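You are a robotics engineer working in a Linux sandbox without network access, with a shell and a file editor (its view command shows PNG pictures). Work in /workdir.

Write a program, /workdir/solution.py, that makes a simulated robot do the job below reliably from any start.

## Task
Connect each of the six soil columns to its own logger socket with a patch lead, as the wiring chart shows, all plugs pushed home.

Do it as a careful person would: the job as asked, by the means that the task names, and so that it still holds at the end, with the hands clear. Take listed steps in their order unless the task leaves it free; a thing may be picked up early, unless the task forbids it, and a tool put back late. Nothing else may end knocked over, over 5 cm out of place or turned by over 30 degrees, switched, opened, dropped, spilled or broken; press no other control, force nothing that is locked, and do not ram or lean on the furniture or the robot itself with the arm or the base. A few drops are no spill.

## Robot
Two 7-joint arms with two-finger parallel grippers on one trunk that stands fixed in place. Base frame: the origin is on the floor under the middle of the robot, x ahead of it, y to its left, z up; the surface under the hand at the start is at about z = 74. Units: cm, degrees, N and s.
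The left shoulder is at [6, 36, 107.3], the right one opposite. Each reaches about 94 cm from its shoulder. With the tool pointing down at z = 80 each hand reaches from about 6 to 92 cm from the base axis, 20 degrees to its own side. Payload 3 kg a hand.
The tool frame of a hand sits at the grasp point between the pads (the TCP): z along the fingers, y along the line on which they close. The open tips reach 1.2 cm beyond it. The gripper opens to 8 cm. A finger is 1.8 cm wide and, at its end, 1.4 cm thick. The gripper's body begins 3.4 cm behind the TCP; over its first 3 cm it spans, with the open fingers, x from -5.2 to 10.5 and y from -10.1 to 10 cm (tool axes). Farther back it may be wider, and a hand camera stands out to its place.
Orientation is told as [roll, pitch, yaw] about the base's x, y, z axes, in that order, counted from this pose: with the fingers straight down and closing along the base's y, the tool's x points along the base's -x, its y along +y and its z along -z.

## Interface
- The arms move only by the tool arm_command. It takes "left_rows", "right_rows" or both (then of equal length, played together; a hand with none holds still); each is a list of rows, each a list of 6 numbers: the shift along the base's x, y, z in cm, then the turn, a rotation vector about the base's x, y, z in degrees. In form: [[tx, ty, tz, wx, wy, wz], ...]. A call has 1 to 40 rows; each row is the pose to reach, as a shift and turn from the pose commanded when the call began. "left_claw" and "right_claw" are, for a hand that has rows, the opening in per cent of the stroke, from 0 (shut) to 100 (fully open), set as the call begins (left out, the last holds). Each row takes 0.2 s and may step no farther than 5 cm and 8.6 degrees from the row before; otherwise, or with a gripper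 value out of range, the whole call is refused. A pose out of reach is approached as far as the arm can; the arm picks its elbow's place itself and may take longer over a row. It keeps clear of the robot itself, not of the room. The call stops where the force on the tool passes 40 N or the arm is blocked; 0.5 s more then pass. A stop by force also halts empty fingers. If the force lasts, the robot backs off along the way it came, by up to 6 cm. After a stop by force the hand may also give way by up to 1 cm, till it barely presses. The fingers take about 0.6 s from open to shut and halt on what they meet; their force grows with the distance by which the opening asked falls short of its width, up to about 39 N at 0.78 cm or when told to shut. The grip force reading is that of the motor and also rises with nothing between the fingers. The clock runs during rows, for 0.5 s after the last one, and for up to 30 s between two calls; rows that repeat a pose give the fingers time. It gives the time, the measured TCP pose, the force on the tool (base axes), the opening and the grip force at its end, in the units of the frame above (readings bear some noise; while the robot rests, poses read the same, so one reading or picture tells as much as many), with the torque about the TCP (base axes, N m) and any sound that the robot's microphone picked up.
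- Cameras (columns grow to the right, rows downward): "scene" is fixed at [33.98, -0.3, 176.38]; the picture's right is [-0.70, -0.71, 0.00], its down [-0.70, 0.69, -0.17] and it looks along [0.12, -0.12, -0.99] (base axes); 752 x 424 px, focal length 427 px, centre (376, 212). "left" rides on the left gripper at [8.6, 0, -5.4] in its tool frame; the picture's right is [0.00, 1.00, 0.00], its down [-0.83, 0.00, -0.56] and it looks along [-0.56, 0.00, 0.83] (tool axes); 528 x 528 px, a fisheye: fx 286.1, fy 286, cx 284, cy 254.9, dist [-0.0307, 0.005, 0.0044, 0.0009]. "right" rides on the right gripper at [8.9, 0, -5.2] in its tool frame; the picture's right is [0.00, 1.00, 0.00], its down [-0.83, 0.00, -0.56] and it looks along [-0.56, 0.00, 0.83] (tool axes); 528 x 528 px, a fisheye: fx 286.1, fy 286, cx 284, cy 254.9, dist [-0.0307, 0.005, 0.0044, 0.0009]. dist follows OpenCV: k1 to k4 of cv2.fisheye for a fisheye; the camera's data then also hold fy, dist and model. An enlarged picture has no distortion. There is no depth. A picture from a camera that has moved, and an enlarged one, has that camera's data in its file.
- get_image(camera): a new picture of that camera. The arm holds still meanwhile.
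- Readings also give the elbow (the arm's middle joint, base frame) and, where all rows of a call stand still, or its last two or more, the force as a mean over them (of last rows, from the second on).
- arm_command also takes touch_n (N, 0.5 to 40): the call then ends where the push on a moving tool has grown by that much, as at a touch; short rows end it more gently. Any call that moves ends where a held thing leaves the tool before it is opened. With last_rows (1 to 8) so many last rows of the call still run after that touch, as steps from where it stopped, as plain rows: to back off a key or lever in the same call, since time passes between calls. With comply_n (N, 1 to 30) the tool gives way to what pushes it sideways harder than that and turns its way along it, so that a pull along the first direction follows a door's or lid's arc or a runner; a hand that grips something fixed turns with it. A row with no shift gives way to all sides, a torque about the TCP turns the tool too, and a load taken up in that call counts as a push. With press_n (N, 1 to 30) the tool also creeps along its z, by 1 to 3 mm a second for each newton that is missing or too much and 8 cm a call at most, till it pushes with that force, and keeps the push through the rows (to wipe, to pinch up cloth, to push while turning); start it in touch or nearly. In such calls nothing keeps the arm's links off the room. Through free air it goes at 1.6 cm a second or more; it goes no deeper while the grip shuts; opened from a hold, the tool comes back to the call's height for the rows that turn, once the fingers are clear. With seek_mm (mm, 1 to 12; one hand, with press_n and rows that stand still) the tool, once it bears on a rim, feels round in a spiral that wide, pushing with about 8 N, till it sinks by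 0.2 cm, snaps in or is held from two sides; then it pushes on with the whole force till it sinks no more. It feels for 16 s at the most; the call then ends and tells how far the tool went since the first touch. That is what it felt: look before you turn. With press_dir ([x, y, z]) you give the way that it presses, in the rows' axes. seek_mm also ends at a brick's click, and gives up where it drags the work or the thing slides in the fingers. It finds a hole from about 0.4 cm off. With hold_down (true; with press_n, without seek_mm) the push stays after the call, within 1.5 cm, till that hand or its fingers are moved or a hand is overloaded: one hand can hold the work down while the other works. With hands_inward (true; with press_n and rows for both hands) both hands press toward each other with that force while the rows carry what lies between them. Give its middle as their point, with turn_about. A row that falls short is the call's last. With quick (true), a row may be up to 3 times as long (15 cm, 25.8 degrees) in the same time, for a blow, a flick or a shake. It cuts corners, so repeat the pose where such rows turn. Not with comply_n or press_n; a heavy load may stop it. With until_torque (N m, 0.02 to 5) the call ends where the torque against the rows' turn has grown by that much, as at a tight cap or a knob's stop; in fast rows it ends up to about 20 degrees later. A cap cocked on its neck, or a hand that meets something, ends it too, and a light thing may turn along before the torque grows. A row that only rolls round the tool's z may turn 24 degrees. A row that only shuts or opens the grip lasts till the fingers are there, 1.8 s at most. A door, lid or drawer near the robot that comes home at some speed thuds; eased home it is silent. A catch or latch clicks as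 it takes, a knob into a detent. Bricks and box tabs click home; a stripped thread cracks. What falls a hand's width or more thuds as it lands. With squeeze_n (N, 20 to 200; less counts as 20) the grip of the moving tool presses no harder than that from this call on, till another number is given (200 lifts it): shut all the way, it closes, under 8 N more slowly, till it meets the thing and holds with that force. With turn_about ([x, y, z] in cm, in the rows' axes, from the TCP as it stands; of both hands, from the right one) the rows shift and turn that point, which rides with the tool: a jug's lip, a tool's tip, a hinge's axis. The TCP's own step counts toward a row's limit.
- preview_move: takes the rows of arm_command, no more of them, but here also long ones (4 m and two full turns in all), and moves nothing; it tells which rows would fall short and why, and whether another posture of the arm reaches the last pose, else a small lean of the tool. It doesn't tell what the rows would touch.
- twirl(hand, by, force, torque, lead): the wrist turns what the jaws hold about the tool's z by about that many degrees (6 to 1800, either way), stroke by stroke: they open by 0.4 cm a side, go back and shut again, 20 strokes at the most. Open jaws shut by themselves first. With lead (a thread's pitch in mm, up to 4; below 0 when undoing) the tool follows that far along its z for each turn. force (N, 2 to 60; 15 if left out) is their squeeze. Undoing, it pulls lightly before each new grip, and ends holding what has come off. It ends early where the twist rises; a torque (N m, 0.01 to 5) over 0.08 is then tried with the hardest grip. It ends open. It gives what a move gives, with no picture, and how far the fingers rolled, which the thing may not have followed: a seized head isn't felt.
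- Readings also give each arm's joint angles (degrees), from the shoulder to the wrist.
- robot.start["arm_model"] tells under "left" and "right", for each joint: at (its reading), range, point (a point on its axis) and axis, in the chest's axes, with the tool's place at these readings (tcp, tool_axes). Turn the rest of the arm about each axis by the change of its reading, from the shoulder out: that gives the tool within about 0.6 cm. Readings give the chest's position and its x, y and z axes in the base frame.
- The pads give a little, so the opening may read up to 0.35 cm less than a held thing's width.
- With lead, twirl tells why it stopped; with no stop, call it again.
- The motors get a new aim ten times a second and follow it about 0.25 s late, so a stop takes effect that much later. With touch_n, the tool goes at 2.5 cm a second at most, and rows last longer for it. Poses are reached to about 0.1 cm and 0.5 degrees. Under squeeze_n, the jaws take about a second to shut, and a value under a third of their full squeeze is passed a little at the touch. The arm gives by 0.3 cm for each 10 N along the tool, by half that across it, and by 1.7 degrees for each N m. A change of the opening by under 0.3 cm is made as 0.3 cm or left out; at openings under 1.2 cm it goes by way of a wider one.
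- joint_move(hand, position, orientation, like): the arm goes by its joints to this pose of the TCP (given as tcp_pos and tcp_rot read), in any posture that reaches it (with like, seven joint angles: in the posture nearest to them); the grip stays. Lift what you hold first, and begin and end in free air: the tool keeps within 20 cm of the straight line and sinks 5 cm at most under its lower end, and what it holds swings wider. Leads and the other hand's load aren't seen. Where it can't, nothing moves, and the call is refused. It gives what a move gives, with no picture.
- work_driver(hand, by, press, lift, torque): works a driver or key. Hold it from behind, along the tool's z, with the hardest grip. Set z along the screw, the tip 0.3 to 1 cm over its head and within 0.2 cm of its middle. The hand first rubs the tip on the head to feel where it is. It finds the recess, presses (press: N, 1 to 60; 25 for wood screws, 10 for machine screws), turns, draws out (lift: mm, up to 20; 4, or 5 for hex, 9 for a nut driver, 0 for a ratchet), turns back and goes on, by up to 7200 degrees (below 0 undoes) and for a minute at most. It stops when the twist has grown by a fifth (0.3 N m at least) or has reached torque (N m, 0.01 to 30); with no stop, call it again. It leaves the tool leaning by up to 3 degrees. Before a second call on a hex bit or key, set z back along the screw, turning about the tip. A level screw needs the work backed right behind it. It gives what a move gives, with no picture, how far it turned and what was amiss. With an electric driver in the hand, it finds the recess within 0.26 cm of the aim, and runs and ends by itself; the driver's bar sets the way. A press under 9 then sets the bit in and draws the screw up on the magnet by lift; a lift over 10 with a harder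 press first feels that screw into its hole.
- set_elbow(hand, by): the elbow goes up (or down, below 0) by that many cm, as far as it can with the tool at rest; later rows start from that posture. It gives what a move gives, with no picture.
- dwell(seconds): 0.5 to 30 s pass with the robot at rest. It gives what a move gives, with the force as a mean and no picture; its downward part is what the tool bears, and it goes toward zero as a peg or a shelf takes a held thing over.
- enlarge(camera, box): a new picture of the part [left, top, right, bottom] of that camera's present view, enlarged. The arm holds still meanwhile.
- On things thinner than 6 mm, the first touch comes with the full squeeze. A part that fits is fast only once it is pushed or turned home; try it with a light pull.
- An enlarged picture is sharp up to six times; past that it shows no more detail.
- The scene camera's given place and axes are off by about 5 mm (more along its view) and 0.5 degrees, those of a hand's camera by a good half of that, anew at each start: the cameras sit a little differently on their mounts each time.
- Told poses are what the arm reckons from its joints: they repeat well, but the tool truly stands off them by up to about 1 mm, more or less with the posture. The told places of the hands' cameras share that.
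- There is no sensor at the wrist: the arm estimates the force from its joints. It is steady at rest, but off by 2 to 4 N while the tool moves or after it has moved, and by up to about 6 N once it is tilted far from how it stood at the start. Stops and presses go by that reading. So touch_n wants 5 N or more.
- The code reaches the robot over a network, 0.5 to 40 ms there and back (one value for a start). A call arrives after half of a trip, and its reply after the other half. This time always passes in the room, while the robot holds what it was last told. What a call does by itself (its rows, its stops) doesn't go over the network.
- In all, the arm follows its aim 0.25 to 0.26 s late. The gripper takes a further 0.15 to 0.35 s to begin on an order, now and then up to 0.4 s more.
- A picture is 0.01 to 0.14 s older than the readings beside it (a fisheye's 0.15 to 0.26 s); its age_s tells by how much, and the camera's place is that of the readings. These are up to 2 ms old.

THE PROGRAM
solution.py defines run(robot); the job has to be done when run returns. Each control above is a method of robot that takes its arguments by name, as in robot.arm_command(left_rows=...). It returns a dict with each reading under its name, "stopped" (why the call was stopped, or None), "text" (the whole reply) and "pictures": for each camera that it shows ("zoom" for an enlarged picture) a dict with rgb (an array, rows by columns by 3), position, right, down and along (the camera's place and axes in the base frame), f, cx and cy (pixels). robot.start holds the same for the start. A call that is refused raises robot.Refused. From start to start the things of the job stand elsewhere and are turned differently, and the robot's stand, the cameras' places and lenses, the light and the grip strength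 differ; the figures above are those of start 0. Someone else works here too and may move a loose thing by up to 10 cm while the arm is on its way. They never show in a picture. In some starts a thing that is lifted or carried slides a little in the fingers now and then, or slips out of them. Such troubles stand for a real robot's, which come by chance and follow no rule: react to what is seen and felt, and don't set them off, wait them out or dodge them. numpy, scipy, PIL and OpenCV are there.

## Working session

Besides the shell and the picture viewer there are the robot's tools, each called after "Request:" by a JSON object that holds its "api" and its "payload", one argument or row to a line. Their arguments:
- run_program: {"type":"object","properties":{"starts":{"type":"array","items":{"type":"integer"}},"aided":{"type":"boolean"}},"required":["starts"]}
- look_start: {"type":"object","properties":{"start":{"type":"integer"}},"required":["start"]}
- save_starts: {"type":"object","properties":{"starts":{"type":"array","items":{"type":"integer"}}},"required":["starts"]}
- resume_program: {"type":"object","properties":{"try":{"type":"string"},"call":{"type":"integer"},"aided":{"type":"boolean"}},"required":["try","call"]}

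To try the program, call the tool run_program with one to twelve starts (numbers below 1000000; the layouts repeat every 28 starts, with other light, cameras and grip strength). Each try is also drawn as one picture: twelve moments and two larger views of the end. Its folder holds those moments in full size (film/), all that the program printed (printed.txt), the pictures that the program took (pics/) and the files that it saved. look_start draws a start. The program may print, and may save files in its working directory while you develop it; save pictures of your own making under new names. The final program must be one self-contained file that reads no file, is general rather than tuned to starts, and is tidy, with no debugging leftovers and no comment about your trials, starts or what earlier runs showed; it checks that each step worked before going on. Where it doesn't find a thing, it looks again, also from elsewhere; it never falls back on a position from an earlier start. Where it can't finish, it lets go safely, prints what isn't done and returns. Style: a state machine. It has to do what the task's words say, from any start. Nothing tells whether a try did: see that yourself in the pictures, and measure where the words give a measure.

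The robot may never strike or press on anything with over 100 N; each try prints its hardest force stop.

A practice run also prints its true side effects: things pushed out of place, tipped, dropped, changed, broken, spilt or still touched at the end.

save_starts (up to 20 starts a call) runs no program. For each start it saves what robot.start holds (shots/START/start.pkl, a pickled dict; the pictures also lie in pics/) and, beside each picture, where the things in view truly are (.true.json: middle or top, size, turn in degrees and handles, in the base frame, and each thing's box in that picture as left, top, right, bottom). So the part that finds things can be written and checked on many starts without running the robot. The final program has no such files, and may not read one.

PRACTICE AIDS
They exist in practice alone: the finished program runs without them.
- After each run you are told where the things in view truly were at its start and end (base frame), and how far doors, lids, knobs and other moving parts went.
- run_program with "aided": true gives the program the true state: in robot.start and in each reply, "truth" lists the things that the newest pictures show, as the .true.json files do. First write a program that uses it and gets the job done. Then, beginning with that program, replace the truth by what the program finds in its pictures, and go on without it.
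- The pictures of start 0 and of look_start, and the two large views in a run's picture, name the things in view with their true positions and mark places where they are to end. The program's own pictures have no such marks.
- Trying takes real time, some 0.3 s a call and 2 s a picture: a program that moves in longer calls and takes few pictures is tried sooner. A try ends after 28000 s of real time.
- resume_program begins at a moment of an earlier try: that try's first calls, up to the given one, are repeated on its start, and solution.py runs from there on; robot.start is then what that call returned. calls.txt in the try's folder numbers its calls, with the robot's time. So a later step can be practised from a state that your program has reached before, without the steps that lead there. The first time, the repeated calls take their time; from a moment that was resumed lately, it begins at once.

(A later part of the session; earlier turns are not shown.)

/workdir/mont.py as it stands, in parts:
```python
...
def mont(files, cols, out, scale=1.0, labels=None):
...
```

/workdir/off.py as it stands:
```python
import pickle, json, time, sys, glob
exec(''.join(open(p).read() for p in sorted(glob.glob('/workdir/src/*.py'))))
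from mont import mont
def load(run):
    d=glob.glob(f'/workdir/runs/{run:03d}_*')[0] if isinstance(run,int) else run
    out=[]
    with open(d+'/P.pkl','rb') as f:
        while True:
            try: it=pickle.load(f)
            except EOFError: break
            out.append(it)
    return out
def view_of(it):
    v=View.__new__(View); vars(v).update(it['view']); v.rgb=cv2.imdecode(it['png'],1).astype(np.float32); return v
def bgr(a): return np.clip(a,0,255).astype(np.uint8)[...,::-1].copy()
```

```bash
cd /workdir && sed -n 290,340p runs/012*/log.txt | cut -c1-260; echo ......; sed -n 455,570p runs/012*/log.txt | cut -c1-220; cat t11.py
```

```text
   fit_plug ([-0.03, -0.02, 0.66], 0.57)
#176 t494 l insert n4 {'touch_n': 10.0}  -> [62.94 14.36 79.56] y0.2 t21.9 F [-1.4 -2.4 -1.5] gap 1.08  
#177 t503 l push_home<insert n5 {'press_n': 29.0, 'press_dir': [0.9999963386746872, 0.0027060371801546856, 0.0], 'seek_mm': 6}  -> [65.53 14.48 79.57] y-0.5 t20.2 F [-4.1 -1.1 -0.5] gap 1.08 stopped in row 5 (left hand): it sank and bears again, or is held fro
   push_home True
== release purple socket 7 plug ([-17.0, -2.87, 0.6], -80.00, 0.75)
#178 t506 l set_gap<release n6  gap>2.3 -> [65.55 14.5  79.49] y-0.5 t20.2 F [-0.8 -1.1 -1. ] gap 2.29  
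#179 t507 l release n6   -> [65.58 14.48 86.55] y-0.4 t19.9 F [-0.7 -1.2 -3. ] gap 2.29  
#180 t510 l shortfall<inspect<release n8   -> [61.88 14.39 92.01] y-0.1 t0.4 F [ 0.3 -0.4  0.5] gap 2.29  
#181 pic l shortfall<inspect<release
   shortfall -0.30
== survey purple socket 0 plug ([-17.0, -2.87, 0.6], -80.00, 0.75)
#182 t514 l park<use<view_from n16   -> [ 40.    50.   107.96] y0.4 t-0.2 F [ 1.  -0.4 -1.8] gap 2.29  
#183 t517 r view_from<overview<survey n14   -> [ 52.98 -15.05  99.97] y-0.1 t-15.1 F [-0.3 -0.5  0.3] gap 2.33  
#184 pic r view_from<overview<survey
   loose_plugs (([45.64, -10.37, 74.6], -78.00, 0.82))
   is_covered True
== haul purple socket 0 plug ([-21.3, 1.78, 0.6], -78.00, 0.82)
   loose_plugs (([45.64, -10.37, 74.6], -78.00, 0.82))
   choose_cable_grip (([48.35, 15.93, 75.21], 4.91, 0), 35.10)
   choose_laying (6.03, [49.96, -15.06, 105.0], [49.88, 11.94, 76.2])
#185 t522 r park<use<haul n14   -> [ 39.99 -50.03 107.97] y0.5 t0.2 F [ 1.1  0.1 -0.8] gap 2.33  
#186 t526 l haul n16  gap>2.3 -> [48.42 15.97 83.19] y4.5 t-0.3 F [-0.8 -0.5 -1.9] gap 2.29  
#187 pic l close_map<haul
#188 t527 l grasp<haul n4   -> [48.39 15.26 78.25] y5.0 t0.4 F [-0.9 -0.9 -2.2] gap 2.29  
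#189 t529 l grasp<haul n9 {'touch_n': 7.0}  -> [48.34 15.28 75.21] y5.1 t-0.3 F [0.9 0.3 0.8] gap 2.29  
#190 t532 l set_gap<grasp<haul n6  gap>0.0 -> [48.33 15.29 75.2 ] y5.1 t-0.3 F [0.6 0.3 0.9] gap 0.22  
#191 t536 l haul n15 {'touch_n': 10.0}  -> [48.58 15.33 82.99] y5.1 t-0.0 F [ 6.3 -0.5 -3.5] gap 0.22 stopped in row 3 (left hand): the force on the tool changed by as much as was asked; the c 
!! SETBACK the left hand did not get to [ 50.  -15.1 105. ]
PRINT Setback: the left hand did not get to [ 50.  -15.1 105. ]
== recover purple socket 0 plug ([-21.3, 1.78, 0.6], -78.00, 0.82)
#192 t537 l let_go<recover n3 {'touch_n': 10.0}  -> [48.56 15.25 82.98] y5.1 t0.1 F [ 6.8 -0.8 -2.7] gap 0.22  
#193 t540 l let_go<recover n4 {'touch_n': 10.0}  -> [48.3  15.29 75.84] y5.0 t0.4 F [ 0.1  0.7 -0.1] gap 0.22  
#194 t543 l set_gap<let_go<recover n6  gap>2.3 -> [48.37 15.35 75.84] y5.0 t0.1 F [ 0.7  0.2 -1. ] gap 2.33  
#195 t544 l let_go<recover n6   -> [48.28 15.33 83.78] y5.0 t0.1 F [ 1.3 -0.6 -1.4] gap 2.33  
== survey purple socket 0 plug ([-21.3, 1.78, 0.6], -78.00, 0.82)
#196 t548 l park<use<view_from n16   -> [ 40.03  49.96 108.1 ] y-0.2 t0.2 F [-0.4 -1.5 -0.7] gap 2.33  
#197 t552 r view_from<overview<survey n15   -> [ 52.95 -10.29 100.02] y0.2 t-14.8 F [ 1.1 -0.6  0. ] gap 2.33  
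#198 pic r view_from<overview<survey
   loose_plugs (([45.74, -10.27, 74.6], -82.00, 0.80))
   is_covered True
== haul purple socket 0 plug ([-21.2, 1.88, 0.6], -82.00, 0.80)
   loose_plugs (([45.74, -10.27, 74.6], -82.00, 0.80))
   choose_cable_grip (([50.15, 16.94, 75.21], -4.18, 0), 36.74)
   choose_laying (9.36, [49.95, -14.36, 105.0], [49.88, 12.64, 76.2])
#199 t557 r park<use<haul n15   -> [ 39.94 -50.05 108.03] y0.0 t-0.3 F [0.5 0.4 0.6] gap 2.33  
#200 t560 l haul n16  gap>2.3 -> [50.2  16.98 83.15] y-4.1 t-0.2 F [-1.  -0.5  0.4] gap 2.33  
#201 pic l close_map<haul
!! SETBACK the purple cable is no longer where it was seen
PRINT Setback: the purple cable is no longer where it was seen
== recover purple socket 0 plug ([-21.2, 1.88, 0.6], -82.00, 0.80)
#202 t562 l let_go<recover n6   -> [50.18 17.01 91.14] y-4.1 t-0.2 F [-0.8 -0.1 -0.9] gap 2.33  
......
#263 t719 r haul n4 {'touch_n': 10.0}  -> [ 50.08 -31.52  76.15] y-44.7 t-0.2 F [0.3 0.4 0.9] gap 0.22  
#264 t721 r set_gap<let_go<haul n6  gap>2.3 -> [ 50.07 -31.51  76.15] y-44.7 t0.3 F [0.  0.3 0.7] gap 2.33  
#265 t723 r let_go<haul n6   -> [ 50.09 -31.49  84.21] y-44.7 t0.3 F [-0.1 -0.4 -0.3] gap 2.33  
== survey blue socket 3 plug None
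#266 t726 r view_from<overview<survey n12   -> [ 53.   -34.33  99.95] y-0.3 t-15.0 F [-0.1  0.5  0.2] gap 2.33  
#267 pic r view_from<overview<survey
   loose_plugs ()
#268 t728 r view_from<overview<survey n7   -> [ 53.07 -44.15 100.  ] y0.3 t-15.3 F [-0.3  0.6  0.1] gap 2.33  
#269 pic r view_from<overview<survey
   loose_plugs ()
#270 t731 r view_from<overview<survey n11   -> [ 52.9  -19.31  99.95] y0.3 t-14.9 F [ 0.4 -1.1 -0.9] gap 2.33  
#271 pic r view_from<overview<survey
   loose_plugs ()
== haul blue socket 3 plug None
   loose_plugs ()
   choose_cable_grip (([62.06, -12.69, 75.43], 19.73, 18), 11.48)
   choose_laying (10.42, [55.96, -18.12, 89.48], [46.04, -23.89, 76.2])
#272 t734 r haul n12  gap>2.3 -> [ 62.11 -12.71  83.5 ] y19.7 t17.9 F [ 0.6  0.2 -0.7] gap 2.33  
#273 pic r close_map<haul
!! SETBACK the blue cable is no longer where it was seen
PRINT Setback: the blue cable is no longer where it was seen
== recover blue socket 3 plug None
#274 t736 r let_go<recover n6   -> [ 62.1  -12.74  91.49] y19.7 t17.9 F [-0.7  0.2 -0.5] gap 2.33  
== survey blue socket 3 plug None
#275 t739 r view_from<overview<survey n11   -> [ 52.99 -34.29  99.98] y0.1 t-14.8 F [0.4 1.  0.7] gap 2.33  
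#276 pic r view_from<overview<survey
   loose_plugs ()
#277 t741 r view_from<overview<survey n7   -> [ 53.1  -44.14  99.98] y0.2 t-14.8 F [0.5 2.2 0.4] gap 2.33  
#278 pic r view_from<overview<survey
   loose_plugs ()
#279 t744 r view_from<overview<survey n11   -> [ 52.95 -19.34  99.97] y0.1 t-15.3 F [ 0.7 -0.1  1.1] gap 2.33  
#280 pic r view_from<overview<survey
   loose_plugs ()
== haul blue socket 3 plug None
   loose_plugs ()
   choose_cable_grip (([47.93, -30.89, 75.21], 78.83, 0), 4.01)
   choose_laying (-3.67, [49.99, -26.14, 82.01], [48.96, -30.01, 76.2])
#281 t748 r haul n17  gap>2.3 -> [ 47.9  -30.88  83.3 ] y79.0 t-0.0 F [-0.6 -1.1  0.3] gap 2.33  
#282 pic r close_map<haul
#283 t750 r grasp<haul n4   -> [ 47.83 -30.82  78.16] y78.9 t-0.0 F [-0.8 -0.8  1.2] gap 2.33  
#284 t752 r grasp<haul n8 {'touch_n': 7.0}  -> [ 47.79 -30.91  75.24] y78.9 t-0.0 F [ 0.3 -1.5  0.8] gap 2.33  
#285 t754 r set_gap<grasp<haul n6  gap>0.0 -> [ 47.79 -30.91  75.24] y78.4 t-0.0 F [-0.7 -1.   0.3] gap 0.28  
#286 t761 r haul n7 {'touch_n': 10.0}  -> [ 50.07 -26.21  81.97] y75.3 t-0.1 F [ 1.  -3.   0.1] gap 0.28  
#287 t764 r haul n4 {'touch_n': 10.0}  -> [ 48.89 -29.91  76.22] y75.3 t-0.0 F [ 0.  -0.3  1.3] gap 0.28  
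#288 t766 r set_gap<let_go<haul n6  gap>2.3 -> [ 48.88 -29.91  76.22] y75.3 t-0.0 F [ 0.  -0.3  1.3] gap 2.26  
#289 t768 r let_go<haul n6   -> [ 48.82 -29.95  84.25] y75.3 t-0.0 F [-0.5  0.1 -0.5] gap 2.26  
== survey blue socket 3 plug None
#290 t772 r view_from<overview<survey n16   -> [ 53.05 -26.09  99.98] y0.2 t-14.9 F [ 0.2 -0.9 -0.1] gap 2.26  
#291 pic r view_from<overview<survey
   loose_plugs ()
#292 t774 r view_from<overview<survey n8   -> [ 53.01 -41.14 100.04] y0.1 t-14.8 F [-0.3  0.1  0.6] gap 2.26  
#293 pic r view_from<overview<survey
   loose_plugs ()
#294 t778 r view_from<overview<survey n12   -> [ 52.97 -11.1   99.98] y-0.0 t-15.0 F [0.3 0.3 1.7] gap 2.26  
#295 pic r view_from<overview<survey
   loose_plugs ()
== haul blue socket 3 plug None
   loose_plugs ()
   choose_cable_grip (([50.1, -35.03, 75.21], -40.94, 0), 7.51)
   choose_laying (11.10, [56.01, -34.12, 85.51], [49.49, -30.38, 76.2])
#296 t781 r haul n13  gap>2.3 -> [ 50.16 -35.11  83.18] y-40.8 t-0.0 F [-0.6 -0.8  1.2] gap 2.26  
#297 pic r close_map<haul
#298 t783 r grasp<haul n4   -> [ 50.03 -35.02  78.2 ] y-40.8 t-0.0 F [-0.3 -1.1  0.1] gap 2.26  
#299 t785 r grasp<haul n8 {'touch_n': 7.0}  -> [ 50.03 -35.01  75.23] y-41.3 t-0.1 F [ 0.5 -1.3  1.7] gap 2.26 stopped in row 8 (right hand): the force on the tool changed by as much as was asked; the  
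#300 t787 r set_gap<grasp<haul n6  gap>0.0 -> [ 50.03 -35.01  75.22] y-41.3 t-0.1 F [ 0.6 -1.4  1.7] gap 0.25  
#301 t794 r haul n7 {'touch_n': 10.0}  -> [ 55.96 -34.14  85.47] y-30.1 t-0.2 F [-1.  -0.5 -0.5] gap 0.25  
#302 t798 r haul n5 {'touch_n': 10.0}  -> [ 51.3  -31.61  78.64] y-30.0 t0.1 F [ 4.  -5.  -0.6] gap 0.25 stopped in row 3 (right hand): the force on the tool changed by as much as was asked; the  
#303 t799 r let_go<haul n3 {'touch_n': 10.0}  -> [ 51.33 -31.53  78.59] y-29.7 t0.2 F [ 3.3 -5.4 -0.2] gap 0.25  
#304 t801 r let_go<haul n3 {'touch_n': 10.0}  -> [ 51.38 -31.64  75.88] y-29.8 t0.3 F [ 4.9 -6.6  3.5] gap 0.25  
#305 t805 r set_gap<let_go<haul n6  gap>2.3 -> [ 51.51 -31.85  75.89] y-29.8 t0.3 F [-0.4 -0.1  0. ] gap 2.33  
#306 t806 r let_go<haul n6   -> [ 51.24 -31.36  83.81] y-29.8 t-0.0 F [ 0.5 -0.2 -0.4] gap 2.33  
== survey blue socket 3 plug None
#307 t809 r view_from<overview<survey n11   -> [ 52.95 -34.11 100.03] y0.3 t-14.9 F [-0.3 -0.3 -0.8] gap 2.33  
#308 pic r view_from<overview<survey
   loose_plugs ()
#309 t811 r view_from<overview<survey n7   -> [ 53.05 -44.1  100.02] y0.2 t-15.2 F [-0.2  0.   0.3] gap 2.33  
#310 pic r view_from<overview<survey
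   loose_plugs ()
#311 t814 r view_from<overview<survey n11   -> [ 53.02 -19.18  99.98] y0.2 t-14.8 F [-0.5 -0.5  0.4] gap 2.33  
#312 pic r view_from<overview<survey
   loose_plugs ()
== haul blue socket 3 plug None
   loose_plugs ()
   choose_cable_grip (([60.06, -14.12, 75.21], 21.87, 0), 11.50)
   choose_laying (8.29, [55.96, -18.12, 89.5], [46.02, -23.89, 76.2])
#313 t817 r haul n10  gap>2.3 -> [ 60.03 -14.12  83.27] y21.7 t0.1 F [0.1 0.4 0.1] gap 2.33  
#314 pic r close_map<haul
#315 t819 r grasp<haul n4   -> [ 60.49 -15.18  78.17] y22.2 t-0.1 F [-0.9  0.5  0.7] gap 2.33  
#316 t821 r grasp<haul n8 {'touch_n': 7.0}  -> [ 60.53 -15.32  75.25] y21.6 t-0.1 F [-0.9 -1.1  3.1] gap 2.33  
#317 t823 r set_gap<grasp<haul n6  gap>0.0 -> [ 60.53 -15.32  75.25] y21.6 t-0.1 F [ 0.1 -0.7  1.5] gap 0.0  
!! SETBACK the fingers closed to 0.0 cm, not on the blue cable alone
PRINT Setback: the fingers closed to 0.0 cm, not on the blue cable alone
== recover blue socket 3 plug None
#318 t825 r set_gap<let_go<recover n6  gap>2.3 -> [ 60.53 -15.32  75.25] y21.6 t-0.1 F [ 0.2 -0.7  1.5] gap 2.29  
#319 t827 r let_go<recover n6   -> [ 60.48 -15.26  83.16] y21.6 t-0.1 F [0.3 0.7 0.3] gap 2.29  
== survey blue socket 3 plug None
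#320 t830 r view_from<overview<survey n12   -> [ 53.04 -34.18 100.07] y0.3 t-15.0 F [-0.6  0.2 -0.6] gap 2.29  
#321 pic r view_from<overview<survey
   loose_plugs ()
#322 t832 r view_from<overview<survey n7   -> [ 53.   -44.13 100.  ] y0.3 t-15.0 F [-0.4  0.4 -0.3] gap 2.29  
#323 pic r view_from<overview<survey
   loose_plugs ()
#324 t835 r view_from<overview<survey n11   -> [ 53.02 -19.12  99.94] y-0.2 t-15.0 F [-0.6 -0.9  0. ] gap 2.29  
#325 pic r view_from<overview<survey
   loose_plugs ()
== haul blue socket 3 plug None
   loose_plugs ()
   choose_cable_grip (([56.78, -17.63, 75.21], 50.48, 0), 16.34)
   choose_laying (9.67, [52.96, -18.13, 94.34], [44.83, -32.3, 76.2])
#326 t839 r haul n14  gap>2.3 -> [ 56.79 -17.65  83.22] y50.4 t0.2 F [-0.1  0.4 -0.7] gap 2.29  
#327 pic r close_map<haul
#328 t840 r grasp<haul n4   -> [ 56.74 -17.58  78.27] y50.8 t-0.2 F [-0.3 -0.3  0.6] gap 2.29  
#329 t842 r grasp<haul n9 {'touch_n': 7.0}  -> [ 56.74 -17.63  75.22] y50.3 t0.2 F [-0.4 -1.6  3.2] gap 2.29  
#330 t844 r set_gap<grasp<haul n6  gap>0.0 -> [ 56.71 -17.62  75.22] y50.3 t0.1 F [-1.5 -1.1  4.1] gap 0.0  
!! SETBACK the fingers closed to 0.0 cm, not on the blue cable alone
PRINT Setback: the fingers closed to 0.0 cm, not on the blue cable alone
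from off import *
P=load(int(sys.argv[1]))
sel=[p for p in P][int(sys.argv[2]):int(sys.argv[3])]
mont([bgr(view_of(p).rgb) for p in sel],int(sys.argv[4]),'v/a.png',float(sys.argv[5]),[f"{p['n']} {p['note'].get('grasp','')}" for p in sel])
```

```bash
cd /workdir && cat > sh.py <<'E'
from off import *
# sh.py RUN cols scale n1 n2 ...
r=sys.argv[1]; P={p['n']:p for p in load(int(r) if r.isdigit() else r)}
ns=[int(a) for a in sys.argv[4:]]
mont([bgr(view_of(P[n]).rgb) for n in ns],int(sys.argv[2]),'v/a.png',float(sys.argv[3]),ns)
E
cat mont.py; python3 sh.py 12 3 1.0 184 187 198 201 267 314
```

```text
import sys, cv2, numpy as np
def mont(files, cols, out, scale=1.0, labels=None):
    ims=[cv2.imread(f) if isinstance(f,str) else f for f in files]
    h=max(i.shape[0] for i in ims); w=max(i.shape[1] for i in ims)
    rows=(len(ims)+cols-1)//cols
    M=np.zeros((rows*h,cols*w,3),np.uint8)
    for k,i in enumerate(ims):
        r,c=divmod(k,cols); M[r*h:r*h+i.shape[0],c*w:c*w+i.shape[1]]=i
        if labels: cv2.putText(M,str(labels[k]),(c*w+5,r*h+20),0,0.7,(0,255,255),2)
    if scale!=1: M=cv2.resize(M,None,fx=scale,fy=scale,interpolation=cv2.INTER_AREA if scale<1 else cv2.INTER_CUBIC)
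    cv2.imwrite(out,M)
if __name__=='__main__':
    mont(sys.argv[4:],int(sys.argv[2]),sys.argv[1],float(sys.argv[3]),[f.split('/')[-1][:-4] for f in sys.argv[4:]])
```

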